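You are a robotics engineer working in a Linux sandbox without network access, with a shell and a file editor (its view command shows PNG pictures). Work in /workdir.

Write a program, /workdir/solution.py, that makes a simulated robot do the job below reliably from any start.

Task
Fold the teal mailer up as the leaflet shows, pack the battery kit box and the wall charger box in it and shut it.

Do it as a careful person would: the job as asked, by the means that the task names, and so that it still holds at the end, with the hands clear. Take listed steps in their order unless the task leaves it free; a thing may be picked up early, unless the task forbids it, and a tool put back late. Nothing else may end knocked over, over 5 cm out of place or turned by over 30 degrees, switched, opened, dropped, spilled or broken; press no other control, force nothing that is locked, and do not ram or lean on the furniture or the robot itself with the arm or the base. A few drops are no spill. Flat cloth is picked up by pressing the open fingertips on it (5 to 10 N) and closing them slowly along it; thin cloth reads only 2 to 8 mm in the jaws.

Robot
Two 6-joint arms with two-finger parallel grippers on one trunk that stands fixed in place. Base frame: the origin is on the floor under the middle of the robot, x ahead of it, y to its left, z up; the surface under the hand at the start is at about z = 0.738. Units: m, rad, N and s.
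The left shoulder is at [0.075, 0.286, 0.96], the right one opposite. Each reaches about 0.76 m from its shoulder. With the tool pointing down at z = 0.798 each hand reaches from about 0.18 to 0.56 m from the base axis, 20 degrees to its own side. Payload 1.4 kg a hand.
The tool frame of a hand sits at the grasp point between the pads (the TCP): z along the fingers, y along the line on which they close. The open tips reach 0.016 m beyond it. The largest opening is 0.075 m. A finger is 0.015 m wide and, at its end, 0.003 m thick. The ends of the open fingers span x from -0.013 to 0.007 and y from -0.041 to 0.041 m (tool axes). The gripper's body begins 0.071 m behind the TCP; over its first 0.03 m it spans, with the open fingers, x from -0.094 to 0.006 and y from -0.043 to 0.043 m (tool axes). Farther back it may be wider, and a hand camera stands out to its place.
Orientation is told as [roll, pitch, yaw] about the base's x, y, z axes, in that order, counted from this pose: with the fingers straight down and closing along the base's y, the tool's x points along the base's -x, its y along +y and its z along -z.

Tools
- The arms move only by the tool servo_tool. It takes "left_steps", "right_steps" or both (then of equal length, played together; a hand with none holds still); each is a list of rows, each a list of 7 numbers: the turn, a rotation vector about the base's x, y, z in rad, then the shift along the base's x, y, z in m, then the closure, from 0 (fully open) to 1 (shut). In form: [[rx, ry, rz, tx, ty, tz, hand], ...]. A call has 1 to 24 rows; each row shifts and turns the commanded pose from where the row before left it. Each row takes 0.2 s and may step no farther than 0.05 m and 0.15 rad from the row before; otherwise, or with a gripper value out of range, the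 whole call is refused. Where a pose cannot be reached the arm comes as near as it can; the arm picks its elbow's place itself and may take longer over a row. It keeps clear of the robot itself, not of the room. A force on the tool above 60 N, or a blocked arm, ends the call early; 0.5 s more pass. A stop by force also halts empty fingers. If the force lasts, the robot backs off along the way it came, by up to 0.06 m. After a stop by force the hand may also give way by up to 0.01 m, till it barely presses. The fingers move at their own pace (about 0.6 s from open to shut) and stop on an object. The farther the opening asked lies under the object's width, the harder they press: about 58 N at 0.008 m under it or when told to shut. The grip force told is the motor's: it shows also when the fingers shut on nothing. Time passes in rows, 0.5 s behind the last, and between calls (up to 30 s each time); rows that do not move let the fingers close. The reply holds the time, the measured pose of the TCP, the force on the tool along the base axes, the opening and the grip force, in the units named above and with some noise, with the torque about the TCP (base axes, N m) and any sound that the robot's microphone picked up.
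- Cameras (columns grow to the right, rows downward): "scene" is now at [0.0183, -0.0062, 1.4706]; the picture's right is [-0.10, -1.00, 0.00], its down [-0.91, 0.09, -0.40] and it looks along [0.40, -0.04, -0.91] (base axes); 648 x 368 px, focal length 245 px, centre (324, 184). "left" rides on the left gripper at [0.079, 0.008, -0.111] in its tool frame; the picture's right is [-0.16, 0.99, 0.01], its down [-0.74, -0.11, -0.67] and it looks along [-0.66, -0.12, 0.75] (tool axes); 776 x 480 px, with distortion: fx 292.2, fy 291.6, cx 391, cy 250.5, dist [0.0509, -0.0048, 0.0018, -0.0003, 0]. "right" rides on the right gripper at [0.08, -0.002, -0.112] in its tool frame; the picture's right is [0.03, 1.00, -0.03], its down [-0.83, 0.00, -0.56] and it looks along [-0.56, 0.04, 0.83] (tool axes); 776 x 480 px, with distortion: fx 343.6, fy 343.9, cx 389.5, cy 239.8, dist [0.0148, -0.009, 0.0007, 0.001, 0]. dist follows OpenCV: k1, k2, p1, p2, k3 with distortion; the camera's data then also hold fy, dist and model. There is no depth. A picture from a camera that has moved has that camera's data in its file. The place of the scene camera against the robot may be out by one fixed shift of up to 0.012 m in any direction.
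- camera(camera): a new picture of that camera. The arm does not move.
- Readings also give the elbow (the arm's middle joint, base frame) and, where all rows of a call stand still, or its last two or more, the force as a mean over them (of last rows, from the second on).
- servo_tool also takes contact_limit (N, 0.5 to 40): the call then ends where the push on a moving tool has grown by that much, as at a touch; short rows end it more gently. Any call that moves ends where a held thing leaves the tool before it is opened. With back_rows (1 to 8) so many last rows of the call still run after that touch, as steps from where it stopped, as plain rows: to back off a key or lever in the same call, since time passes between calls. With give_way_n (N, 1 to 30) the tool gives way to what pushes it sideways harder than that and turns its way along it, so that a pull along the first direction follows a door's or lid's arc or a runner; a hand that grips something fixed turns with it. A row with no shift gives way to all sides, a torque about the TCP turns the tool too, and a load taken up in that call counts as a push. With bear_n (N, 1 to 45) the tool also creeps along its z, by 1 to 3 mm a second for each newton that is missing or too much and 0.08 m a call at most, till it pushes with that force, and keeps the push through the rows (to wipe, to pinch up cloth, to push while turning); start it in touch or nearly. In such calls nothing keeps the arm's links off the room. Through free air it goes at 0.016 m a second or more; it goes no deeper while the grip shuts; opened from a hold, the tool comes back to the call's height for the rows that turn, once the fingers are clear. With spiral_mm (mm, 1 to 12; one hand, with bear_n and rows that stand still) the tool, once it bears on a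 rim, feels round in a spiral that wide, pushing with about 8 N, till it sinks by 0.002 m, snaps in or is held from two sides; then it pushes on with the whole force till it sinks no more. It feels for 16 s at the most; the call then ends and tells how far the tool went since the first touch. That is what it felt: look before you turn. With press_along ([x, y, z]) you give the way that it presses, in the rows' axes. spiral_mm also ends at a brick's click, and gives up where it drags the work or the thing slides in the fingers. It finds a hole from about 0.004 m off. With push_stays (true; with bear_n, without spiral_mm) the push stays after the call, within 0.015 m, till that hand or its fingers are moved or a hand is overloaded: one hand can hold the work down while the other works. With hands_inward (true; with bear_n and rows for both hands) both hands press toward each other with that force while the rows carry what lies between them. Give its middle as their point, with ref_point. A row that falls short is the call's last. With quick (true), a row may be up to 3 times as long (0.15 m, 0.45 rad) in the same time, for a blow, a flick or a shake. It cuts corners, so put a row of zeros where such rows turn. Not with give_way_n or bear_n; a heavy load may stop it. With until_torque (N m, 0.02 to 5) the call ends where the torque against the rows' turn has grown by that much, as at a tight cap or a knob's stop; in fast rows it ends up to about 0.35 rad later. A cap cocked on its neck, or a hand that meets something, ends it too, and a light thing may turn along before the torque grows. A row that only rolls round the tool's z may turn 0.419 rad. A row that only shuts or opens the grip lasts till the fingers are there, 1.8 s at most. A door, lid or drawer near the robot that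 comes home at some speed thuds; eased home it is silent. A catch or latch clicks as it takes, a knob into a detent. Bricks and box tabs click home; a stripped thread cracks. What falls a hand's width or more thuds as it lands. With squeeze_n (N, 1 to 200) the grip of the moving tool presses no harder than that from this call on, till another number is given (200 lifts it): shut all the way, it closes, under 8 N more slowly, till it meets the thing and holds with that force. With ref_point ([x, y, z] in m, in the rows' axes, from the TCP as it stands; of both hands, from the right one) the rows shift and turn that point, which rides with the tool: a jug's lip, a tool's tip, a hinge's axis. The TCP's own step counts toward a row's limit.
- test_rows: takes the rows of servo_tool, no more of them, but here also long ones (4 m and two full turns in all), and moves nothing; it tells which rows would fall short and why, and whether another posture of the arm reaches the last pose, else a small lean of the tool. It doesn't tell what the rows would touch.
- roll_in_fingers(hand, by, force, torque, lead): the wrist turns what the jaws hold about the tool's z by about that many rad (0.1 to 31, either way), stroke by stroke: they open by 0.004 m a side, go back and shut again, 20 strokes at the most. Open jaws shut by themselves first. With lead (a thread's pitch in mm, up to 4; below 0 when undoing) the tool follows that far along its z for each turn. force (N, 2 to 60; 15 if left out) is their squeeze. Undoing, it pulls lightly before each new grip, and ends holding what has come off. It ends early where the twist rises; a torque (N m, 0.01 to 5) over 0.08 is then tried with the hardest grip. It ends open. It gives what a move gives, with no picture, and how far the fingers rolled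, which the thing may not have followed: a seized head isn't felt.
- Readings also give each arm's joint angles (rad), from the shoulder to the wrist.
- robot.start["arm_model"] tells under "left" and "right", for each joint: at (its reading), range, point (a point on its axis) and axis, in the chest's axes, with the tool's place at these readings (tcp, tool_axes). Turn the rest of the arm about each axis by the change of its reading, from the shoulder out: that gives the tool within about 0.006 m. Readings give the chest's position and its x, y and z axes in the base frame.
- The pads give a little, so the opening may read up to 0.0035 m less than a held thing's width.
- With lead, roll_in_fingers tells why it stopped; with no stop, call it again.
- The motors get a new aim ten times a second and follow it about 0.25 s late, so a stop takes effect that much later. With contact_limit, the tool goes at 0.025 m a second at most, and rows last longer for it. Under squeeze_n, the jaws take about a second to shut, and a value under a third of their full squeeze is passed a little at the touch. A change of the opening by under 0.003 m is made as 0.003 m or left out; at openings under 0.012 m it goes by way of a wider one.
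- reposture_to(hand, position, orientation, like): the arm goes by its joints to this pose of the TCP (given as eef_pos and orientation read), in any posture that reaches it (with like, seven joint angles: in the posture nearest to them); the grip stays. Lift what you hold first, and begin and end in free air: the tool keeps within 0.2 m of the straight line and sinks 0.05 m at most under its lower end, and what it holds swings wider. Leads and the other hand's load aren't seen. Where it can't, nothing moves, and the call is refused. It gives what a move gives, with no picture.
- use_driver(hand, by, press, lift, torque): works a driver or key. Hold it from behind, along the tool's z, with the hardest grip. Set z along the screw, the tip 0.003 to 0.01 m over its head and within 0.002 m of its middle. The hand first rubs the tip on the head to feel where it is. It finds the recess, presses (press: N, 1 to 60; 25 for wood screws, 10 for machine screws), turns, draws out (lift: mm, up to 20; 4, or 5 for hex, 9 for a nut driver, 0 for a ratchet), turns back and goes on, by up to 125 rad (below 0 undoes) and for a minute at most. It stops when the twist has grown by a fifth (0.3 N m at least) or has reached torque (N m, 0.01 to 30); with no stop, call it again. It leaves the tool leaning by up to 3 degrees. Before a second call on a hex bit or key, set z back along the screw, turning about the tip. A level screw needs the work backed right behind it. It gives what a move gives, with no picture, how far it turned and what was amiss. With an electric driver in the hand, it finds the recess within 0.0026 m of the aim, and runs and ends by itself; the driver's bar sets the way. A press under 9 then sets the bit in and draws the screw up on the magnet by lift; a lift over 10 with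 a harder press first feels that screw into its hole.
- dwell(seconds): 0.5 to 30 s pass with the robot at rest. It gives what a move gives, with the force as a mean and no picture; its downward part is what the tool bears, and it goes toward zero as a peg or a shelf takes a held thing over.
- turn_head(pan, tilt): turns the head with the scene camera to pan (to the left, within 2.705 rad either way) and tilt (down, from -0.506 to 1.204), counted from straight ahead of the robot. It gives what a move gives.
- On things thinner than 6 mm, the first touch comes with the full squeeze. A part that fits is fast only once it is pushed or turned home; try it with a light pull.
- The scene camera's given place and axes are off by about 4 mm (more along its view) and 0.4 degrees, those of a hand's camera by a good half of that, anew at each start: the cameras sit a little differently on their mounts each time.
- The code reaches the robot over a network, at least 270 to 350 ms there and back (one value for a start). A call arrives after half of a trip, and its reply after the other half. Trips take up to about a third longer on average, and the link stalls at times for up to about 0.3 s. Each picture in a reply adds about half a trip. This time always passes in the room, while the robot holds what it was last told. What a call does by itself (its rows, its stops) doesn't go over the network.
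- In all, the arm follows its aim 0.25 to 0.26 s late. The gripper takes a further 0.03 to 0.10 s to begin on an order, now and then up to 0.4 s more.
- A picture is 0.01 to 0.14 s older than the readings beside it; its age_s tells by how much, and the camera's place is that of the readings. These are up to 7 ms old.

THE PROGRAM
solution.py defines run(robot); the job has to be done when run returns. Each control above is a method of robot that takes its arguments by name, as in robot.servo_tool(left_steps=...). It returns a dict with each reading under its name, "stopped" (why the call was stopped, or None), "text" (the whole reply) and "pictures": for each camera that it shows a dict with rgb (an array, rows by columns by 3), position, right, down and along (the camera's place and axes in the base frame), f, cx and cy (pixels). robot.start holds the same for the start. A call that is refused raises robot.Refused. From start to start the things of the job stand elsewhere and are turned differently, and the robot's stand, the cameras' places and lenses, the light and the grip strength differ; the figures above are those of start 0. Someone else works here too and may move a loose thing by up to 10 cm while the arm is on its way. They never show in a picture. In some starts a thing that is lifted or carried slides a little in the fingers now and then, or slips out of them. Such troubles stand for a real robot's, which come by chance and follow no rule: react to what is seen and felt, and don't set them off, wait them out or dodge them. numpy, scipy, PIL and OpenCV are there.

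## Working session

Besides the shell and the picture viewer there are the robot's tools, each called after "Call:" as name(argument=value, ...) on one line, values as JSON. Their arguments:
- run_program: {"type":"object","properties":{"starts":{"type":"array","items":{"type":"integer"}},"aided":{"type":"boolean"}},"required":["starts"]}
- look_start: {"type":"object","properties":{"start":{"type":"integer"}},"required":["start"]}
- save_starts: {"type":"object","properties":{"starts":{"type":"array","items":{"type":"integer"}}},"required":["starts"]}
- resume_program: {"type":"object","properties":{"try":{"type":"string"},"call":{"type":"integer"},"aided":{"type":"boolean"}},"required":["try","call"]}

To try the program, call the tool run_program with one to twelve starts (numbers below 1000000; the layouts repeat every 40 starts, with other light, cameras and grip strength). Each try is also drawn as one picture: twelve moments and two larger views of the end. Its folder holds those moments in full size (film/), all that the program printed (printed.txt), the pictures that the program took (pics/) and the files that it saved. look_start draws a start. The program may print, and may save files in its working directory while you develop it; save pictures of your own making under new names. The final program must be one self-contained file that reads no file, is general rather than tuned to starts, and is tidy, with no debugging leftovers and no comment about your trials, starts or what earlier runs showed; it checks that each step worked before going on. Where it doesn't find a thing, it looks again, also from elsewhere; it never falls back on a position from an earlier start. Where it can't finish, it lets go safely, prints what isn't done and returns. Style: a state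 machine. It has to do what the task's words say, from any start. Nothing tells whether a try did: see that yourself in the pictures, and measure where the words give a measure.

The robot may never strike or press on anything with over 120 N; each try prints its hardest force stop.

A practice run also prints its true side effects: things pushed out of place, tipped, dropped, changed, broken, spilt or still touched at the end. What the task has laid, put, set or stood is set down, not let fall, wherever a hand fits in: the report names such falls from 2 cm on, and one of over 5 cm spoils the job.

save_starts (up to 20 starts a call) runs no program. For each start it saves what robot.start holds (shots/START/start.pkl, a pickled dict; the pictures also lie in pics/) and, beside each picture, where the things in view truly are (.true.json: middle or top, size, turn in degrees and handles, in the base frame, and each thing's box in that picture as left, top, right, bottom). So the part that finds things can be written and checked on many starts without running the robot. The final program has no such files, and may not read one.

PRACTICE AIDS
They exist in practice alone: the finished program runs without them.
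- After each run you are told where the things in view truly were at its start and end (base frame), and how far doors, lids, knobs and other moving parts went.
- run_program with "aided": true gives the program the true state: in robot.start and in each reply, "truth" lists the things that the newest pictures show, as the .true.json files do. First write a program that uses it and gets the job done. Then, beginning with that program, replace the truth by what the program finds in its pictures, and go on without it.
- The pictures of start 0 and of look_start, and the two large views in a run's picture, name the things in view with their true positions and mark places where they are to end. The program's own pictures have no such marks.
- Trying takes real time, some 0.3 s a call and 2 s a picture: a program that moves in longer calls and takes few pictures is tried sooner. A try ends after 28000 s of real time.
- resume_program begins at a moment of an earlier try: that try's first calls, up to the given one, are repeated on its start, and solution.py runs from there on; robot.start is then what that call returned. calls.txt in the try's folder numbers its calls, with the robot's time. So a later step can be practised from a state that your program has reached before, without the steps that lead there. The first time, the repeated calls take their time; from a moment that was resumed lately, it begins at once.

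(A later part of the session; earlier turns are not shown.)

```bash
cd /workdir; sed -n 2400,2811p solution.py
```

```text
        self.approach(paths[::-1])
        self.check_stayed()
        return paths

    def fold(self, motion, hold, hands):
        """One of these hands makes the motion while the other holds the mailer."""
        work, holder = self.plan(*pairs(self.mailer, motion, hold, hands))
        self.folder = work.hand
        self.hold(holder)
        self.mailer = holder.stops[-1].mailer
        self.approach([work])
        self.rig.clicks, self.latching = 0, {work.hand} if motion is fold_side else set()
        held = sum(stop.held for stop in work.stops)
        try:
            self.follow(work, last=held, holder=holder)
        finally:
            if motion is fold_side:
                self.passed.append(self.mailer.bent(dict(zip(side_parts(work.hand), SPRUNG_SIDE))))
            if motion is tuck_flap:
                self.passed.append(self.mailer.bent(MISSED_TUCK))
        self.let_go(holder)
        if work.stops[held:]:
            self.follow(work, held)
        self.observe(work.stops[-1].mailer)

    def flatten(self):
        """Tip the mailer back onto its base."""
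        holder, = self.plan(*({hand: partial(hold_base, self.mailer)} for hand in HANDS))
        self.hold(holder)
        self.let_go(holder)
        self.observe(self.mailer.lying())

    def slide_mailer(self, spot):
        m = self.mailer.lying()
        move = spot - spot_of(m)
        way = sliding_way(m, self.table, spot_of(m) + move / max(1, abs(move[2]) / (50 * DEG)))
        if m.angles["lid"] > 25 and self.filled:
            holds = [dict.fromkeys(HANDS, hold_rim)]
        elif any(map(m.latched, HANDS)):
            holds = [{hand: hold_wall} for hand in filter(m.latched, HANDS)]
        elif m.angles["front"] > 25:
            holds = [{hand: hold_front} for hand in HANDS]
            way = [now.lying(self.mailer.tilt) for now in way]
        else:
            holds = [dict.fromkeys(HANDS, partial(hold_corner, diagonal)) for diagonal in (1, -1)]
        paths = self.begin(*({hand: partial(drag, hold, way) for hand, hold in choice.items()} for choice in holds))
        self.passed += way
        self.rig.move(parts(paths, 1, 2))
        self.rig.settle([path.hand for path in paths], 0.002, 2)
        self.rig.move(parts(paths, 2, 4))
        self.rig.slide(parts(paths, 4, -4))
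        self.rig.move(parts(paths, -4, None))
        self.observe(way[-1])

    def reach_carton(self, hand, name, motion):
        """Bring the hand over a box and look at it from there; gives the path for where the box truly lies."""
        for _ in range(3):
            guess = self.things[name]
            path, = self.plan({hand: partial(motion, guess)}, tries=1)
            self.approach([path])
            found, misfit = fit_carton(self.rig.look(hand), guess, self.mailer)
            if misfit > 0.55:
                break
            self.things[name] = found = found.facing(guess.heading)
            if np.linalg.norm((spot_of(found) - spot_of(guess))[:2]) < 0.012 and np.cos(found.heading - guess.heading) > 0.98:
                return self.plan({hand: partial(motion, found)}, tries=1)[0]
        raise Moved(f"the {name} has been moved")

    def fits(self, hand, carton, goal, packing):
        return self.planner.fit({hand: partial(shift_carton, self.mailer, goal, packing, carton)})[1] < 0.006

    def grips(self, hand, carton, packing=False):
        """The box, turned each way that the hand can take it."""
        away = unit(carton.place[:2, 3] - SHOULDER[hand])
        return [end for end in map(carton.facing, (carton.heading, carton.heading + np.pi))
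                if end.place[:2, 0] @ away > -0.3 and self.fits(hand, end, end.place, packing)]

    def beside(self, carton):
        return taken(self.mailer, [other for other in self.cartons if other is not carton])

    def carry(self, name, goals_for):
        """Carry a box to the first that suits of a hand's goals; a box that can't be gripped is drawn nearer instead."""
        carton, gripped = self.things[name], False
        distance = {hand: np.linalg.norm(carton.place[:2, 3] - SHOULDER[hand]) for hand in HANDS}
        for hand in sorted(HANDS, key=lambda hand: distance[hand] + 0.1 * SIDE[hand]):
            if stretch(hand, spot_of(carton)[None])[0] > 0.11:
                continue
            self.travel({OTHER[hand]: self.arms[OTHER[hand]].rest})
            ends = self.grips(hand, carton)
            gripped |= bool(ends)
            for goal in goals_for(hand) if ends else ():
                packing = self.mailer.contains(goal[:3, 3])
                for end in ends:
                    if self.fits(hand, end, goal, packing):
                        self.handling, self.things[name] = name, end
                        self.move_carton(hand, name, partial(shift_carton, self.mailer, goal, packing))
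                        return self.seek(name)
        hand = min(HANDS, key=distance.get)
        if gripped and distance[hand] < 0.45:
            raise Cramped(f"the {name} can't be carried to its place")
        self.travel({OTHER[hand]: self.arms[OTHER[hand]].rest})
        motion, goal = draw_carton, nearer_spot(carton, hand, self.table, self.beside(carton))
        if carton.place[0, 3] < 0.26:
            motion, goal = nudge_carton, pose((0.28 - carton.place[0, 3]) * EX) @ carton.place
        self.handling = name
        self.follow(self.reach_carton(hand, name, partial(motion, self.mailer, goal)))
        self.things[name] = replace(carton, place=goal)
        return self.seek(name)

    def move_carton(self, hand, name, motion):
        rig, arm = self.rig, self.arms[hand]
        path = self.reach_carton(hand, name, motion)
        over, _, around, above, there = path.stops
        self.follow(path, last=3)
        carton = self.things[name]
        rig.clasp(hand, carton.size[1] / MM)
        arm.cargo = replace(self.things.pop(name), place=inv(around.pose) @ carton.place)
        try:
            rig.move({hand: [replace(over, opening=arm.opening)]})
            self.travel({hand: path.joints[3]})
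            rig.settle([hand])
            self.check_stayed()
        except Trouble:
            if arm.grip > 0.8:
                self.travel({hand: path.joints[0]})
                self.set_down(hand, around, over)
            raise
        else:
            self.set_down(hand, there, above)
        finally:
            if arm.cargo:
                self.things[name], arm.cargo = replace(carton, place=pose([*arm.tip[:2, 3], self.table.z])), None

    def set_down(self, hand, there, above):
        rig, arm = self.rig, self.arms[hand]
        rig.move({hand: [above.shifted((there.pose[2, 3] + 0.012 - above.pose[2, 3]) * EZ, opening=arm.opening)]})
        rig.settle([hand])
        rig.move({hand: [there.shifted(-0.001 * EZ, opening=arm.opening, speed=0.03)]})
        carton, arm.cargo = arm.cargo, None
        self.things[carton.name] = replace(carton, place=there.pose @ carton.place)
        rig.open_to(hand, there.opening)
        rig.move({hand: [above]}, squeeze_n=200)


# ---------------------------------------------------------------- the job

class Stuck(Exception):
    """A step has been tried too often."""


# Fits and searches that come up empty raise the latter two.
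MISHAPS = Trouble, ValueError, LookupError


class Job(Worker):
    """A state machine. Each state checks its step against what was last seen and names the next state;
    after anything is done to the mailer, the checks begin again from the first."""

    def __init__(self, robot):
        super().__init__(robot)
        self.tries = Counter()
        self.state = "survey"

    def count(self, step, most=6):
        self.tries[step] += 1
        if self.tries[step] > most:
            raise Stuck(f"{step} did not work")

    def lack(self, motion, hold, hand):
        return self.best_fit(pairs(self.mailer, motion, hold, [hand]), 2)[1]

    def attempt(self, motion, hold, side=None, most=6):
        """Try a fold; where either hand may do it and it has failed twice, the hands swap their parts if they can."""
        step, hands = f"{side or ''} {motion.__name__}".strip().replace("_", " "), [side] if side else HANDS
        self.count(step, most)
        if not side and self.tries[step] in (3, 5, 8) and self.lack(motion, hold, OTHER[self.folder]) < 0.006:
            hands = [OTHER[self.folder]]
        with self.needing_room():
            self.fold(motion, hold, hands)
        return "clear"

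    @contextmanager
    def needing_room(self):
        """A step that finds no room gets the mailer moved elsewhere."""
        self.tries["sliding the mailer"] = 0
        try:
            yield
        except Cramped:
            self.shun_spot(spot_of(self.mailer), 10)
            raise

    def shun_spot(self, spot, weight):
        self.table.snags[self.mailer.flat][tuple(spot)] += weight

    def way_to(self, spot):
        return np.linalg.norm((spot - spot_of(self.mailer.lying())) * [1, 0.6, 0.15])

    def choose_spot(self):
        """The best spot for the mailer; while it is flat, the first folds are planned there beforehand."""
        m, snags = self.mailer.lying(), self.table.snags[True]
        while (spot := tuple(best_spot(m, self.table))) not in snags and m.flat and len(snags) < 30:
            boxes, there = {name: self.things.pop(name) for name in CARTONS}, Mailer(m.place).at(*spot)
            lack = max(self.best_fit(choices, 1)[1] for choices in (pairs(there, lift_front, hold_back_middle),
                                                                    pairs(there.tipped(8), raise_front, hold_back)))
            snags[spot] = np.clip((lack - 0.005) / 0.002, 0, 4) ** 2
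            self.things.update(boxes)
        return np.array(spot)

    def packing_goals(self, carton, side, hand):
        """The box's place in the mailer, well behind the flap; or, if the hand can't take it for that, places where it can."""
        if self.grips(hand, carton, True):
            return [self.mailer.place @ pose([0.009, side * (0.06 - carton.size[1] / 2), HALF_CARD])]
        spots = parking_spots(carton, hand, self.table, taken(self.mailer, []) - 0.08, self.beside(carton))
        return (spot for spot in spots if self.grips(hand, replace(carton, place=spot), True))

    def survey(self):
        self.count("finding the things")
        self.rig.swing({hand: [arm.rest] for hand, arm in self.arms.items()})
        view = self.find_blank()
        missing = self.spot_cartons([view])
        self.calibrate()
        for name in missing:
            self.seek(name)
        self.table = self.things["surroundings"] = Table(view, self.mailer, self.cartons)
        return "clear"

    def clear(self):
        """Put the boxes out of the way of the folding."""
        if all(map(self.mailer.latched, HANDS)):
            return "finish" if self.mailer.closed else "place"
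        zone = working_zone(self.mailer, self.table, self.choose_spot())
        for carton in sorted(self.cartons, key=lambda carton: carton.place[0, 3]):
            spots = partial(parking_spots, carton, table=self.table, zone=zone, others=self.beside(carton))
            now, best = crowding(carton, [spot_of(carton), spot_of(replace(carton, place=spots("right")[0]))], zone)
            step = f"moving the {carton.name} aside"
            if now > best + (0.04 if self.tries[step] else 0.005) and self.tries[step] < 6:
                self.count(step)
                self.carry(carton.name, spots)
                return "clear"
        return "place"

    def place(self):
        """Slide the mailer to where both hands can work on it; a spot that the flat blank does not get to is given up."""
        m = self.mailer.lying()
        spot = self.choose_spot()
        now, best = awkwardness(m, self.table, np.array([spot_of(m), spot]))
        slides = self.tries["sliding the mailer"]
        fragile = (self.mailer.tilt > (10 if m.flat else 4) or m.tucked
                   or (self.filled and m.angles["lid"] > 25 and not self.tries["tuck flap"]))
        if now > best + 2 + slides ** 2 and self.way_to(spot) > 0.008 + 0.003 * slides and slides < 5 and not fragile:
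            self.count("sliding the mailer")
            self.slide_mailer(spot)
            if slides >= 2 and self.mailer.flat and self.way_to(spot) > 0.02:
                self.shun_spot(spot, 5)
            return "clear"
        if max(m.angles.values()) < 4 and np.linalg.norm(gap(self.calibrated_at, m.place)[0]) > 0.08:
            self.travel({hand: arm.rest for hand, arm in self.arms.items()})
            self.mailer = Mailer(m.place)
            self.calibrate()
        return "walls"

    def walls(self):
        angles = self.mailer.angles
        if angles["back"] < 3 and angles["front"] < 25:
            return "front"
        if self.mailer.flat:
            self.attempt(raise_front, hold_back)
            # A lid that stays down may lie under the leaflet's edge.
            self.table.margin += 0.012 * (self.mailer.angles["back"] < 12 and self.mailer.angles["front"] > 25)
            return "clear"
        if self.mailer.tilt > 4 and (angles["back"] >= 35 or self.tries["laying the base flat"] < 2):
            self.count("laying the base flat")
            if self.tries["laying the base flat"] == 2:
                self.slide_mailer(spot_of(self.mailer.lying()) - 0.02 * EX)
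            else:
                self.flatten()
            return "clear"
        if angles["back"] < 35:
            return self.attempt(raise_back, hold_base)
        for wall, motion, hold in (("back", crease_back, hold_side), ("front", crease_front, hold_side)):
            if angles[wall] < 82 - 5 * self.tries["crease " + wall] and max(angles[f"{side} {wall} ear"] for side in HANDS) < 45:
                return self.attempt(motion, hold)
        return "ears"

    def front(self):
        """Get the front wall off the table, by its edge and by a bent ear in turn; failing that, try another spot."""
        side = "left" if self.mailer.heading < 0 else "right"
        bent = [side for side in (side, OTHER[side]) if self.mailer.angles[side + " front ear"] > 6]
        tries = self.tries["lift front"]
        if bent and min(tries, 4) > self.tries[bent[0] + " lift corner"] and self.lack(lift_corner, hold_back_middle, bent[0]) < 0.014:
            return self.attempt(lift_corner, hold_back_middle, bent[0])
        if not bent and min(2 * tries, 6) > self.tries[side + " lift ear"] and self.lack(lift_ear, hold_inside, side) < 0.014:
            return self.attempt(lift_ear, hold_inside, side)
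        if tries // 3 > self.tries["finding another spot"]:
            self.count("finding another spot")
            self.shun_spot(spot_of(self.mailer), 10)
            return "clear"
        return self.attempt(lift_front, hold_back_middle, most=10)

    def ears(self):
        for side in HANDS:
            for ear, motion in ((" back ear", crease_back_ear), (" front ear", twist_front_ear)):
                if self.mailer.angles[side + ear] < 66 and self.mailer.angles[side + " outer"] < 20:
                    return self.attempt(motion, hold_side, side)
        return "sides"

    def sides(self):
        m = self.mailer
        tries = {side: self.tries[side + " fold side"] for side in HANDS if not m.latched(side)}
        if len(tries) == 1 and m.angles["lid"] > 3 + 2 * sum(self.tries[side + " lean lid"] for side in HANDS):
            return self.attempt(lean_lid, hold_wall, *tries)
        for side in tries:
            outer, top, inner = (m.angles[name] for name in side_parts(side)[:3])
            edge = m.point(side + " inner", 0, SIDE[side] * 250)[2] - m.place[2, 3]
            if edge < 0.015 + 0.003 * (tries[side] - self.tries[side + " lift side"] // 2) and outer < 30:
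                return self.attempt(lift_side, hold_inside, side)
            if outer < 32 and top + inner > 60:
                return self.attempt(pull_side, hold_inside, side)
        for side in tries:
            for wall, motion in (("front", stand_front), ("back", stand_back)):
                if len(tries) == 2 and m.angles[wall] < 80 - 8 * max(0, self.tries["stand " + wall] - tries[side]):
                    return self.attempt(motion, hold_inside)
            return self.attempt(fold_side, hold_inside, side)
        return "flaps" if self.filled else "pack"

    def pack(self):
        m = self.mailer
        near, far = sorted(self.cartons, key=lambda carton: np.linalg.norm(gap(carton.place, m.place)[0]))
        for carton, other in ((near, far), (far, near)):
            if not m.contains(carton.points(FLANKS)):
                self.count(f"packing the {carton.name}", 8)
                mine, others = (apply(inv(m.place), box.place[:3, 3])[1] for box in (carton, other))
                side = np.sign(mine * (not m.contains(other.place[:3, 3])) - others)
                with self.needing_room():
                    self.carry(carton.name, partial(self.packing_goals, carton, side))
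                return "clear"
        self.filled = True
        for carton in self.cartons:
            del self.things[carton.name]
        return "flaps"

    def flaps(self):
        angles = self.mailer.angles
        if angles["lid"] < 25:
            for side in HANDS:
                if angles[side + " wing"] < 38:
                    return self.attempt(twist_wing, hold_wall, side)
            if angles["flap"] < 72 - 7 * self.tries["twist flap"]:
                return self.attempt(twist_flap, hold_wall)
        return "shut"

    def shut(self):
        m = self.mailer
        if m.angles["lid"] < 25:
            self.count("leading the wings in")
            paths = self.begin({hand: partial(lead_wings, m) for hand in HANDS})
            self.passed += [stop.mailer for stop in paths[0].stops]
            self.rig.move(parts(paths, 1, 2))
            self.rig.settle(HANDS)
            self.rig.move(parts(paths, 2, None))
            self.observe(paths[0].stops[-1].mailer.bent({"lid": 45}))
            return "clear"
        if m.tucked:
            self.count("pressing the lid shut")
            path, = self.begin(*({hand: partial(press_lid, m)} for hand in HANDS))
            self.follow(path)
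            self.observe(path.stops[-1].mailer)
            return "clear"
        if m.angles["lid"] > 58:
            return self.attempt(lift_lid, hold_rim)
        slack = m.angles["flap"] < 64 - 12 * (self.tries["crease flap"] > self.tries["tuck flap"])
        return self.attempt(crease_flap if slack else tuck_flap, hold_rim)

    def recover(self):
        """Let go, step back and look again."""
        self.count("recovering", 24)
        self.withdraw()
        if not self.table:
            return "survey"
        with suppress(Trouble):
            self.see()
        self.observe()
        if self.handling:
            self.seek(self.handling)
        return "clear"

    def finish(self):
        self.travel({hand: arm.rest for hand, arm in self.arms.items()})
        return "done"

    def give_up(self):
        with suppress(*MISHAPS):
            self.withdraw()
            if self.mailer:
                self.finish()
        return "done"

    def step(self):
        try:
            self.state = getattr(self, self.state)()
        except Stuck as why:
            print(f"Not done: {why}, so the mailer is not folded, packed and shut.")
            self.state = "give_up"
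        except MISHAPS as why:
            print(f"In state {self.state}: {why}")
            self.state = "recover"


def run(robot):
    job = Job(robot)
    while job.state != "done":
        job.step()
```

```bash
cd /workdir; for f in lib.py lg.sh sm.sh st.sh mk.sh fin.sh mv.sh ed.py dry.py summ.py mont.py crop.py sp.py t1.py t2.py sx.py latch.py unused.py resume.txt; do echo "=== $f"; cat $f; done; ls src exp tmp | head -150; ls -t runs | head -40
```

```text
=== lib.py
import glob
for _f in sorted(glob.glob('/workdir/src/[a-z]_*.py')): exec(compile(open(_f).read(),_f,'exec'))
from mont import mont
import json
def pic_of(f):
    p=json.load(open(f.replace('.png','.json'))); p['rgb']=cv2.imread(f)[...,::-1].copy(); return p
import sys
class Fix:
    def __init__(s,v): s.v=list(v); s.values=[]
    def __call__(s,a,b): return s.v.pop(0)
=== lg.sh
for d in "$@"; do for f in runs/$d/log.txt runs/${d}_*/log.txt; do [ -f $f ] || continue; echo "== $f"; sed 's/ [lr][TI]=[-0-9()]*//g; s/  */ /g; s/stopped in row.*the held thing left the tool.*/LEFT/; s/ hand out of reach.*row [0-9]*: / OOR /; s/; the commanded pose.*//; s/ [0-9]s$//; s/^In state /!! /' $f | grep -v "true *$" | grep -v '^cal' | cut -c1-170 | awk '{k=$0; sub(/^ *\[[0-9]*\]/,"",k); if(k==p&&/OOR/)next; p=k; if($2=="saw"){$1="";$2="";printf " >%s",$0}else printf "\n%s",$0}END{print ""}' | sed 's/  */ /g'; done; done
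=== sm.sh
# very short: step names, lacks, results and troubles
sh lg.sh "$@" | sed 's/\([lr]\)\[[-0-9,]*\]/\1/g; s/ PLAN//; s/> 0\.[89][0-9]/>/g; s/ [0-9]*s\( \|$\)/ /' | grep -v '^ box.*[0-9] $\|^$' | awk '/^==|^!!|^END/{printf "\n%s\n",$0;next}{printf "%s; ",$0}' | sed 's/  */ /g' | grep -v '^$'
=== st.sh
for d in runs/$1*; do (grep " true" $d/log.txt | sed 's/^ *//'; cat $d/moves.txt) | sort -n -s -k1,1 | sed "s/ q[0-9.]*//g; s/|$2 [^|]*//" | awk '/true/{ $1="";$2=""; printf "%s", $0; next}{printf "\n%s",$0}END{print ""}' | grep '|'; done
=== mk.sh
cat src/[a-y]_*.py src/z_dev.py $1 > solution.py; [ -n "$2" ] && echo "FROM=('$2',$3)" >> solution.py; python3 -m py_compile solution.py
=== fin.sh
cat src/[a-y]_*.py > solution.py; python3 -m py_compile solution.py
=== mv.sh
awk -v a=$2 -v b=$3 '$1>=a && $1<=b' runs/$1/moves.txt | sed "s/ q[0-9.]*//g; s/|$4 [^|]*//" | grep '|'; echo
=== ed.py
def sub(f,a,b,n=1):
    import glob
    f=f if '/' in f else glob.glob('/workdir/src/%s_*.py'%f)[0]
    s=open(f).read(); assert a in s,(f,a); open(f,'w').write(s.replace(a,b) if n==0 else s.replace(a,b,n))
def cut(f,a,b,new=''):
    import glob
    f=f if '/' in f else glob.glob('/workdir/src/%s_*.py'%f)[0]
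    s=open(f).read(); i=s.index(a); j=s.index(b,i+1) if b else len(s); open(f,'w').write(s[:i]+new+s[j:])
=== dry.py
import sys,io,contextlib
exec(compile(open('solution.py').read(),'solution.py','exec'))
os.chdir('tmp')
class Fake:
    class Refused(Exception): pass
    def __init__(s): s.job=None; s.start=pickle.load(open('/workdir/shots/0/start.pkl','rb')); s.t=0; s.n=0; s.warn={}
    def reply(s):
        r=dict(stopped=None,text='time_s',pictures={})
        for h,a in s.job.arms.items():
            T=a.chain(a.goal_q)[0];r[h+'_eef_pos']=T[:3,3];r[h+'_orientation']=Rotation.from_matrix(T[:3,:3]@TOOL_DOWN).as_euler('xyz')
            r[h+'_joint angles']=np.insert(a.goal_q,2,0);r[h+'_force']=r[h+'_moment']=[0,0,0];r[h+'_width']=a.opening/1000
        return r
    def servo_tool(s,**k):
        for h in HANDS:
            for row in k.get(h+'_steps',[]):
                if np.linalg.norm(row[:3])>0.15 or np.linalg.norm(row[3:6])>0.05: print('!! REFUSED',s.job.rig.robot.n,np.linalg.norm(row[:3]),file=sys.stderr)
        s.t+=0.9+0.2*len(k.get('left_steps',k.get('right_steps')))
        if s.warn: print('!!',s.job.rig.robot.n,s.warn,file=sys.stderr); s.warn={}
        return s.reply()
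    def dwell(s,**k): return s.reply()
    turn_head=reposture_to=dwell
    def camera(s,camera):
        p=dict(s.start['pictures'][camera])
        if camera!='scene':
            a=s.job.arms[camera];T=a.chain(a.q)[0]@a.mount;p.update(position=T[:3,3],right=T[:3,0],down=T[:3,1],along=T[:3,2])
        return dict(text='taken',stopped=None,pictures={camera:p})
fk=Fake();_play=Rig.play;_row=Arm.row_to;Q={h:[] for h in HANDS}
def row(a,q,*x): Q[a.hand].append((q,a.opening));return _row(a,q,*x)
def play(rig,rows,**o):
    for i in range(max(1,*map(len,Q.values()))):
        B={h:a.balls(*(Q[h][i] if i<len(Q[h]) else (a.goal_q,a.opening))) for h,a in rig.arms.items()}
        c={'arms':ball_gap(*B.values())-0.005}
        for h in HANDS: c[h+' deck']=deck_gap(B[h])-0.017;c[h+' table']=(B[h][:,2]-B[h][:,3]).min()-fk.job.box[2,3]+0.009
        for h in HANDS: c[h+' mailer']=fk.job.mailer.gaps(B[h][len(FROM_TIP):]).min()+0.002 if not os.environ.get('NOM') else 1
        for k,v in c.items():
            if v<0: fk.warn[k]=min(fk.warn.get(k,0),round(v*1000))
    for h in HANDS: Q[h].clear()
    return _play(rig,rows,**o)
Arm.row_to=row;Rig.play=play
out=io.StringIO()
try:
    with contextlib.redirect_stdout(out): run(fk)
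finally:
    print('\n'.join([l for l in out.getvalue().split('\n') if 'miss' in l or l.startswith('plan')][:18]));print('dry time',round(fk.t),'calls',fk.job.rig.robot.n)
=== summ.py
import json,pickle,glob
import numpy as np
names=set()
for s in range(40):
    T={}
    try:
        for c in ['scene','left','right']:
            for t in json.load(open(f'shots/{s}/pics/000_{c}.true.json'))['things']: T[t['name']]=t
    except FileNotFoundError: continue
    names|=set(T)
    def f(n):
        t=T.get(n)
        return '-' if t is None else f"{t['centre']} {t['size']} {t['yaw']}"
    print(s,f('teal mailer'),'|',f('battery kit box'),'|',f('wall charger box'))
print(sorted(names))
=== mont.py
import sys,cv2,numpy as np
def mont(files,out,cols=2,scale=1.0,label=True):
    ims=[]
    for f in files:
        im=cv2.imread(f) if isinstance(f,str) else f
        if scale!=1: im=cv2.resize(im,None,fx=scale,fy=scale,interpolation=cv2.INTER_AREA if scale<1 else cv2.INTER_CUBIC)
        if label and isinstance(f,str): cv2.putText(im,'/'.join(f.split('/')[-3:])[-40:],(3,12),0,0.4,(0,255,255),1)
        ims.append(im)
    h=max(i.shape[0] for i in ims);w=max(i.shape[1] for i in ims)
    rows=(len(ims)+cols-1)//cols
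    M=np.zeros((rows*h,cols*w,3),np.uint8)
    for k,im in enumerate(ims):
        M[k//cols*h:k//cols*h+im.shape[0],k%cols*w:k%cols*w+im.shape[1]]=im
    cv2.imwrite(out,M)
if __name__=='__main__':
    mont(sys.argv[4:],sys.argv[1],int(sys.argv[2]),float(sys.argv[3]))
=== crop.py
import sys,cv2
from mont import mont
def crop(f,box=(230,70,430,230),z=4): return cv2.resize(cv2.imread(f)[box[1]:box[3],box[0]:box[2]],None,fx=z,fy=z,interpolation=cv2.INTER_CUBIC)
if __name__=='__main__':
    mont([crop(f) if 'scene' in f else cv2.imread(f) for f in sys.argv[3:]],'tmp/m.png',int(sys.argv[1]),float(sys.argv[2]))
=== sp.py
from lib import *
def setup(run,base):
    j=ck(base,70)
    view=View('scene',pic_of(sorted(glob.glob('runs/%s/pics/00[1-9]_scene.png'%run))[0]))
    for hand,arm in j.arms.items(): view.hide(arm.balls(arm.rest,75))
    view.cov=np.diag(np.repeat([0.002,0.007],3)**2)
    seen=Sighting([view],search_mailer(view,Mailer(pose([0.4,0.1,TABLE_ABOUT]))),spread(0.01,0.05,0.1,0.01))
    seen=Sighting([view],seen.mailer.lying(),spread(0.005,0.02,0.1,0.01)); view.pose=seen.cameras[0]
    j.mailer=Mailer(seen.mailer.lying().place); j.planner.table=j.mailer.place[2,3]-HALF_CARD
    for n in CARTONS: j.things.pop(n,None)
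    j.spot_cartons([view]); j.table=j.things['surroundings']=Table(view,j.mailer,j.cartons)
    return j
if __name__=='__main__':
  run=sys.argv[1]; j=setup(run,'200_start164'); t=time.time()
  s=j.choose_spot(); print(run,'spot',fm(s[:2]),'%.0f'%(s[2]/DEG),'%.0fs'%(time.time()-t))
  sn=j.table.snags[True]; j.table.snags[True]=Counter()
  for k,w in sn.items(): print('  ',fm(k[:2]),'%.0f'%(k[2]/DEG),'snag %.1f cost %.1f'%(w,awkwardness(j.mailer,j.table,np.array([k]))[0]),end=';')
  print()
  for h in range(-40,33,8):
    sp=all_spots(np.arange(0.305,0.45,0.01),np.arange(-0.2,0.3,0.015),[h]); c=awkwardness(j.mailer,j.table,sp); print(h,fm(sp[c.argmin()][:2]),'%.0f'%c.min(),end=' | ')
  print()
  T=j.table; im=np.dstack([(T.plain>0.001)*255,(T.rim>0)*255,(T.rim>0)*255]).astype(np.uint8); cv2.imwrite('tmp/t_%s.png'%run[-3:],im)
=== t1.py
from sp import *
j=setup('205_start218','200_start164'); boxes={n:j.things.pop(n) for n in CARTONS if n in j.things}
calls=[]
def fold(s,m,h,hands):
    w,ho=s.plan(*pairs(s.mailer,m,h,hands),tries=1); s.folder=w.hand; calls.append(m.__name__[5:]+w.hand[0]); print(m.__name__,told([w,ho]))
    if m is lift_ear: s.mailer=s.mailer.bent({w.hand+' front ear':19})
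Job.fold=fold
j.tries=Counter(); j.mailer=j.mailer.at(.335,.115,-28*DEG)
for k in range(5):
    assert j.walls()=='front'; j.front()
=== t2.py
from sp import *
j=setup('205_start223','200_start164'); j.tries=Counter()
for n in CARTONS: j.things[n]=Carton(n,flat_pose(.4,-.45,j.table.z,0),np.array(CARTONS[n]))
j.table.snags[True].update({(.345,.16,4*DEG):16})
def slide(s,spot):
    print('slide',fm(spot[:2]),round(spot[2]/DEG),flush=True); s.mailer=s.mailer.at(*(spot if spot[2]<0 else (.32,.12,15*DEG)))
Job.slide_mailer=slide; Job.calibrate=lambda s:None; Job.travel=lambda *a:None
for k in range(6):
    if j.place()!='clear': break
print('ok')
=== sx.py
import sys,glob,re
AB={'crease_back_ear':'cbe','twist_front_ear':'tfe','crease_back':'cb','crease_front':'cf','lift_side':'ls','fold_side':'FS','raise_front':'rf','raise_back':'rb','lift_front':'lf','twist_wing':'tw','twist_flap':'tf','lead_wings':'lw','tuck_flap':'TUCK','stand_back':'sb','stand_front':'sf','draw_carton':'dc','lean_lid':'ll'}
for d in sorted(glob.glob('runs/%s*/log.txt'%sys.argv[1])):
    out=[]; last=''
    for l in open(d):
        w=l.split()
        if len(w)>2 and w[1]=='PLAN':
            big=re.findall(r'[RMTDOB](?:[7-9]|\d\d+)@\d+',l); out.append((w[0]+':' if big or w[2] in('fold_side','lead_wings','lift_front') else '')+AB.get(w[2],w[2])+'.'+w[3][0]+('('+','.join(big)+')' if big else ''))
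        elif l.startswith('In state'): out.append('!!['+re.sub(r'stopped in row \d+ |the |\(the readings.*|\(hand on.*','',l[9:].strip())[:60]+']')
        elif 'heard' in l: out.append('*'+l.split('heard: ')[1].strip().replace('click, click','cc')[:20])
        elif 'out of reach' in l:
            if out[-1:]!=['OOR']: out.append('OOR')
        elif l.startswith(('Not done','END','Traceback')) or 'Error' in l: out.append(l.strip()[:60])
        elif len(w)>1 and w[1]=='saw':
            last=' '.join(x for x in w[2:-1] if not re.match('[lr][TI]=',x))
            bad=[x for x in w if (m:=re.match(r'(\w+)=(-?\d+)\((-?\d+)\)',x)) and abs(int(m[2])-int(m[3]))>14 and m[1][1:] not in('T','I')]
            if bad and '?'+','.join(bad) not in out[-3:]: out.append('?'+','.join(bad))
    print(d.split('/')[1][4:],' '.join(out),'|',last[:60])
=== latch.py
import sys,glob,re
for run in sys.argv[1:]:
  for d in sorted(glob.glob('runs/%s*'%run)):
    clicks={int(m[1]):m[2].count('click') for m in re.finditer(r'\[(\d+)\] heard: (.*)',open(d+'/log.txt').read())}
    seqs=[];prev=-9;lastline={}
    for l in open(d+'/moves.txt'):
        n=int(l.split()[0])
        for part in l.split('|')[1:]:
            h,pos,e,F,p,w=part.split()[:6]
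            pz=-int(p.split(',')[2])
            if pz>=36:
                if n-prev>2: seqs.append([h,n,'w'+lastline.get(h,'')]); 
                prev=n; x,y,z=map(int,pos.split(','))
                seqs[-1].append('%s/%d,%d%s'%(F.split(',')[2],abs(y),z,'*'*clicks.get(n,0)))
            lastline[h]=w[1:]
    for s in seqs: print(d[5:].replace('_start','.'),*s)
=== unused.py
import ast,collections
src=open('solution.py').read(); t=ast.parse(src)
use=collections.Counter(); defs=[]
for n in ast.walk(t):
    if isinstance(n,ast.Name): (use.update([n.id]) if isinstance(n.ctx,ast.Load) else defs.append((n.id,n.lineno)))
    elif isinstance(n,ast.Attribute): (use.update([n.attr]) if isinstance(n.ctx,ast.Load) else defs.append((n.attr,n.lineno)))
    elif isinstance(n,(ast.FunctionDef,ast.ClassDef)): defs.append((n.name,n.lineno))
    elif isinstance(n,ast.Constant) and isinstance(n.value,str): use.update([n.value])
    elif isinstance(n,ast.alias): defs.append((n.asname or n.name,0))
print([d for d in defs if not use[d[0]] and d[0]!='_'])
for f in ast.walk(t):
    if isinstance(f,ast.FunctionDef):
        L={n.id for n in ast.walk(f) if isinstance(n,ast.Name) and isinstance(n.ctx,ast.Load)}
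        u=[a.arg for a in f.args.args if a.arg not in L and a.arg!='self']+[n.id for n in ast.walk(f) if isinstance(n,ast.Name) and isinstance(n.ctx,ast.Store) and n.id not in L and n.id!='_']
        if u: print(f.name,u)
print('long',[(i+1,len(l)) for i,l in enumerate(src.split('\n')) if len(l)>135], len(src.split('\n')))
=== resume.txt
065_start2 231
exp:
c1.py
e10.py
e11.py
e12.py
e13.py
e14.py
e15.py
e16.py
e17.py
e18.py
e19.py
e2.py
e20.py
e21.py
e22.py
e23.py
e24.py
e25.py
e26.py
e3.py
e4.py
e5.py
e6.py
e7.py
e8.py
e9.py
f0.py
f1.py
f2.py
g1.py
g2.py
one.py
p1.py
peek_sol.py
sq_sol.py
t1.py
t2.py
u.py
w1.py
w2.py
w3.py
w4.py
w5.py
w6.py
w7.py
w8.py

src:
a_math.py
b_arm.py
c_vision.py
d_blank.py
e_rig.py
f_track.py
f_ucarton.py
f_vtable.py
g_plan.py
h_folds.py
i_room.py
m_job.py
z_dev.py

tmp:
a.log
a.png
a.py
a0.txt
a1.txt
all40.py
b.py
b1.py
c1.py
c10.py
c2.py
c3.py
c4.py
c5.py
c6.py
c7.py
c8.py
c9.py
cal.pkl
cd.py
ck_a.pkl
ck_b.pkl
ck_c.pkl
ck_d.pkl
ck_ear.pkl
ck_left.pkl
ck_p.pkl
ck_q.pkl
ck_r.pkl
ck_right.pkl
ct.py
d1.py
d2.py
d3.py
d4.py
e.py
e1.py
e2.py
em.pkl
em.py
em2.py
em3.py
em4.py
em5.py
em6.py
ends.py
f0.log
f1.log
far.py
fe.py
feas.py
feas0.pkl
feas1.pkl
fit.py
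fs.py
h_folds_108.py
inside.py
k1.py
k2.py
layouts.pkl
lin.pkl
lin2.pkl
m.png
m2.png
o.png
o0.png
o1
o1.png
o2
o2.png
o3.png
o4.png
o5.png
o6.png
o7.png
p1.py
pl.py
pl2.py
pl3.py
q1.py
q2.py
q3.py
rect.py
rim.py
sp.py
t.py
206_start205
206_start258
206_start203
206_start263
206_start207
206_start209
206_start212
206_start206
206_start202
206_start208
206_start211
206_start204
205_start223
205_start214
205_start200
205_start210
205_start198
205_start197
205_start217
205_start219
205_start199
205_start196
205_start201
205_start218
204_start187
204_start194
204_start193
204_start185
204_start184
204_start195
204_start188
204_start191
204_start189
204_start192
204_start190
204_start186
203_start178
202_start178
201_start178
201_start177
```

```bash
cd /workdir; cat src/[a-y]_*.py | cmp - solution.py && echo same; cat src/z_dev.py; ls runs/206_start205 runs/206_start203; for s in 203 205 207; do echo == $s; cat runs/206_start$s/printed.txt; done; ls runs/200_start164 | head -20
```

```text
same

import pickle, time, os, traceback, glob, hashlib
np.set_printoptions(precision=1, suppress=True, linewidth=200)
TRUE={n:'teal mailer '+{'front':'front wall','back':'back wall','flap':'tuck flap'}.get(n,n.replace('wing','lid wing').replace('outer','outer wall').replace('inner','inner wall').replace('top','wall top')) for n in PANELS if n!='base'}
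SHORT={n:{'lid':'lid','flap':'flap'}.get(n,''.join(w[0] if w in HANDS else w[0].upper() for w in n.split())) for n in TRUE}
def log(*a,end='\n'):
    with open('log.txt','a') as f: f.write(' '.join(map(str,a))+end)
def key_of(r): return hashlib.md5(repr([r.get(k) for k in ('left_eef_pos','right_eef_pos','left_joint angles','right_joint angles','left_force')]).encode()).hexdigest()[:8]
class Spy:
    def __init__(s, robot, n=0):
        s.r=robot; s.n=n; s.start=robot.start; s.Refused=robot.Refused; s.truth={}; s.note(robot.start); s.last=robot.start; s.t=0
    def note(s, r):
        for t in r.get('truth') or []: s.truth[t['name']]=t; t['n']=s.n
        s.t=r.get('time_s',0)
    def __getattr__(s, name):
        f=getattr(s.r,name)
        def g(**k):
            s.n+=1; r=f(**k); s.last=r
            if name=='camera': s.note(r)
            for l in r['text'].split('\n'):
                if not any(l.startswith(p) for p in ('left_','right_','time_s','chest','head pan','left joints','right joints','taken','stops so far')): log('   [%d] %s'%(s.n,l[:110]))
            return r
        return g
def plain(o):
    if isinstance(o,Spy): return None
    if isinstance(o,Counter): return o
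    if isinstance(o,dict): return {k:plain(v) for k,v in o.items()}
    if isinstance(o,list): return [plain(v) for v in o]
    if isinstance(o,View): return ('__view__',o.name,dict(rgb=o.rgb,f=o.focal[0],fy=o.focal[1],cx=o.centre[0]+.5,cy=o.centre[1]+.5,dist=o.dist,position=o.pose[:3,3],right=o.pose[:3,0],down=o.pose[:3,1],along=o.pose[:3,2]),o.cov,np.packbits(o.free))
    if type(o).__name__ in ('Job','Rig','Arm','Planner','Mailer','Carton','Table'): return ('__obj__',type(o).__name__,plain(o.__dict__))
    return o
def rich(o):
    if isinstance(o,Counter): return o
    if isinstance(o,dict): return {k:rich(v) for k,v in o.items()}
    if isinstance(o,list): return [rich(v) for v in o]
    if isinstance(o,tuple) and o and isinstance(o[0],str):
        if o[0]=='__obj__':
            c=globals()[o[1]]; x=c.__new__(c); x.__dict__.update(rich(o[2])); return Mailer(x.place,x.angles) if c is Mailer else x
        if o[0]=='__view__':
            v=View(o[1],o[2]); v.cov=o[3]; v.free=np.unpackbits(o[4])[:v.free.size].reshape(v.free.shape); return v
    return o
def load(path,robot=None):
    n,st=pickle.load(open(path,'rb')); job=rich(st)
    job.arms=job.planner.arms=job.rig.arms; job.things=job.planner.things
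    job.rig.robot=Spy(robot,n) if robot else None
    job.__dict__.setdefault('clicked',set()); job.__dict__.setdefault('latching',set()); job.__dict__.setdefault('holder',None); job.__dict__.setdefault('folder','left'); job.__dict__.setdefault('filled',False); job.__dict__.setdefault('leeway',0.005)
    if job.table and not isinstance(job.table.__dict__.get('snags'),dict): job.table.snags={True:Counter(),False:Counter()}
    return job
def ck(run,n=9999): return load([f for f in sorted(glob.glob('/workdir/runs/%s/ck_*.pkl'%(run+'*'*(len(run)==3)))) if int(f[-9:-5])<=n][-1])
def fm(v,k=1000,p=0): return ','.join('%.*f'%(p,x*k) for x in v)
def told(paths): return ' '.join("%s%s%s"%(p.hand[0], str(np.round(p.values).astype(int).tolist()).replace(' ',''), " ".join("%s%d@%d" % (n, l.max() / MM, l.argmax()) for n, l in zip("RMTDO", p.lacks.T) if l.max() > 0.003)) for p in paths)
def hook(cls,name):
    def deco(f):
        old=getattr(cls,name); setattr(cls,name,lambda *a,**k:f(old,*a,**k))
    return deco
@hook(Picks,'__init__')
def _(old,s,*a): old(s,*a); Picks.last=s
@hook(Path,'__init__')
def _(old,s,*a): old(s,*a); s.values=Picks.last.values
def instrument(job):
    S=job.rig.robot; G=globals(); G['print']=log; tr=track_mailer
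    def track(views,states):
        t0=time.process_time(); seen=tr(views,states); before,expected=states[0],states[-1]; m=seen.mailer; T={n:S.truth[t]['now'] for n,t in TRUE.items() if t in S.truth and S.truth[t]['n']>S.n-3}
        pickle.dump(plain(dict(views=views,states=list(states),true=T)),open('sight_%04d.pkl'%S.n,'wb'))
        log(' %d saw %.2f'%(S.n,seen.share()),'@%s/%.1f'%(fm(m.place[:2,3]),m.heading/DEG) if np.linalg.norm((spot_of(m)-spot_of(before))*[1,1,.1])>.003 else '','tilt%.1f'%(np.arccos(m.place[2,2])/DEG) if m.place[2,2]<.9997 else '',
            *['%s=%.0f%s'%(SHORT[n],a,'(%.0f)'%T[n] if abs(T.get(n,a)-a)>3 else '') for n,a in m.angles.items() if abs(a-before.angles[n])>4 or abs(a-expected.angles[n])>8 or abs(T.get(n,a)-a)>6],'%.0fs'%(time.process_time()-t0))
        return seen
    G['track_mailer']=track
    @hook(Worker,'plan')
    def _(old,s,*c,**k):
        t=time.process_time(); name=next(iter(c[0].values())).func.__name__; lim=k.pop('limit',None); p=old(s,*c,limit=9,**k); l=s.planner.lacks_of(p); b=l[-len(p[0].stops):]
        if name not in ('watch','look_at','shift_carton') or l.max()>0.004: log('%d PLAN'%S.n,name,told(p),'B%d@%d'%(b.max()/MM,b.argmax()) if b.max()>.003 else '','%.0fs'%(time.process_time()-t))
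        if l.max()>(lim or old.__kwdefaults__['limit']): raise Cramped("there is no room for a motion")
        return p
    @hook(Rig,'move')
    def _(old,s,paths,**k):
        if STEP and WATCH[0]<=S.n<WATCH[1] and len(next(iter(paths.values())))>1:
            for i in range(len(next(iter(paths.values())))): s.move({h:p[i:i+1] for h,p in paths.items()},**k)
            return
        try: old(s,paths,**k)
        finally:
            B=inv(job.mailer.lying().place)
            with open('moves.txt','a') as f: f.write('%d'%S.n+''.join(' |%s %s e%s F%s p%s w%.1f q%.2f'%(h[0],fm((B@a.tip)[:3,3]),fm(B[:3,:3]@gap(a.goal,a.tip)[0],p=1),fm(B[:3,:3]@a.force,1),fm(B[:3,:3]@a.push,1),a.width*1000,a.q[2]) for h,a in s.arms.items() if h in paths or np.any(a.push))+'\n')
        if WATCH[0]<=S.n<WATCH[1]:
            for c in WATCH[2:]: s.look(c)
            t=S.truth.get('teal mailer back wall'); log('   %d true'%S.n,'@%s/%.0f'%(fm(t['pivot']),np.arctan2(t['axis'][0],-t['axis'][1])/DEG) if t and t['n']>S.n-3 else '',*['%s=%.0f'%(SHORT[n],S.truth[t]['now']) for n,t in TRUE.items() if t in S.truth and S.truth[t]['n']>S.n-3 and abs(S.truth[t]['now']-job.mailer.angles[n])>3])
    @hook(Worker,'spot_cartons')
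    def _(old,s,*a):
        was=dict(s.things); r=old(s,*a)
        for c in s.cartons:
            if c.name not in was or np.linalg.norm(gap(c.place,was[c.name].place)[0])>0.006 or abs(np.sin(c.heading-was[c.name].heading))>0.1: log('  box',c.name[0],fm(c.place[:2,3]),'%.0f'%(c.heading/DEG),'was %s %.0f'%(fm(was[c.name].place[:2,3]),was[c.name].heading/DEG) if c.name in was else '')
        return r
    @hook(Arm,'calibrate')
    def _(old,s,*a): s.fit=old(s,*a)
    @hook(Worker,'calibrate')
    def _(old,s):
        old(s); log('cal',*[np.round(a.fit,1) for a in s.arms.values()])
WATCH=(0,0); UNTIL=lambda job:False; SETUP=lambda job:None
def run(robot):
    if robot.start.get('time_s',9)>1:
        f=glob.glob('/workdir/runs/%s/ck_%04d*.pkl'%FROM) or glob.glob('/workdir/runs/%s*/ck_%04d*.pkl'%FROM)
        job=load(f[-1],robot); log('resumed',f[-1])
    else: job=Job(Spy(robot))
    instrument(job); S=job.rig.robot; saved=S.n; t0=time.time(); r0=job.tries['recovering']
    try:
        SETUP(job)
        while job.state!='done' and not UNTIL(job) and job.tries['recovering']<r0+MOST:
            job.step()
            if S.n>saved:
                saved=S.n; pickle.dump((S.n,plain(job)),open('ck_%04d_.pkl'%S.n,'wb'))
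    except Exception: log(traceback.format_exc()[-900:])
    log('END',job.state,S.n,'real %.0f cpu %.0f'%(time.time()-t0,time.process_time()))
MOST=4; STEP=False
runs/206_start203:
calls.txt
film
film.png
pics
printed.txt
solution.py

runs/206_start205:
calls.txt
film
film.png
pics
printed.txt
solution.py
== 203
In state front: the finger has slipped off the card
In state sides: the finger has slipped off the card
In state sides: the finger has slipped off the card
In state pack: there is no room for a motion
In state pack: there is no room for a motion
In state pack: there is no room for a motion
In state pack: there is no room for a motion
In state pack: there is no room for a motion
In state pack: there is no room for a motion
In state pack: there is no room for a motion
Not done: packing the wall charger box did not work, so the mailer is not folded, packed and shut.
== 205
In state front: the finger has slipped off the card
In state front: the finger has slipped off the card
In state front: the finger has slipped off the card
In state front: the finger has slipped off the card
In state walls: the fingers have missed the card
In state front: the finger has slipped off the card
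In state sides: the finger has slipped off the card
In state sides: the finger has slipped off the card
In state sides: the finger has slipped off the card
In state sides: the finger has slipped off the card
In state sides: the finger has slipped off the card
In state sides: the finger has slipped off the card
Not done: stand back did not work, so the mailer is not folded, packed and shut.
== 207
In state clear: the mailer has been moved
In state sides: the finger has slipped off the card
In state sides: the finger has slipped off the card
calls.txt
ck_0042_.pkl
ck_0085_.pkl
ck_0142_.pkl
ck_0182_.pkl
ck_0199_.pkl
ck_0217_.pkl
ck_0232_.pkl
ck_0252_.pkl
ck_0266_.pkl
ck_0278_.pkl
ck_0296_.pkl
ck_0321_.pkl
ck_0337_.pkl
ck_0355_.pkl
ck_0370_.pkl
ck_0385_.pkl
ck_0403_.pkl
ck_0421_.pkl
ck_0437_.pkl
```

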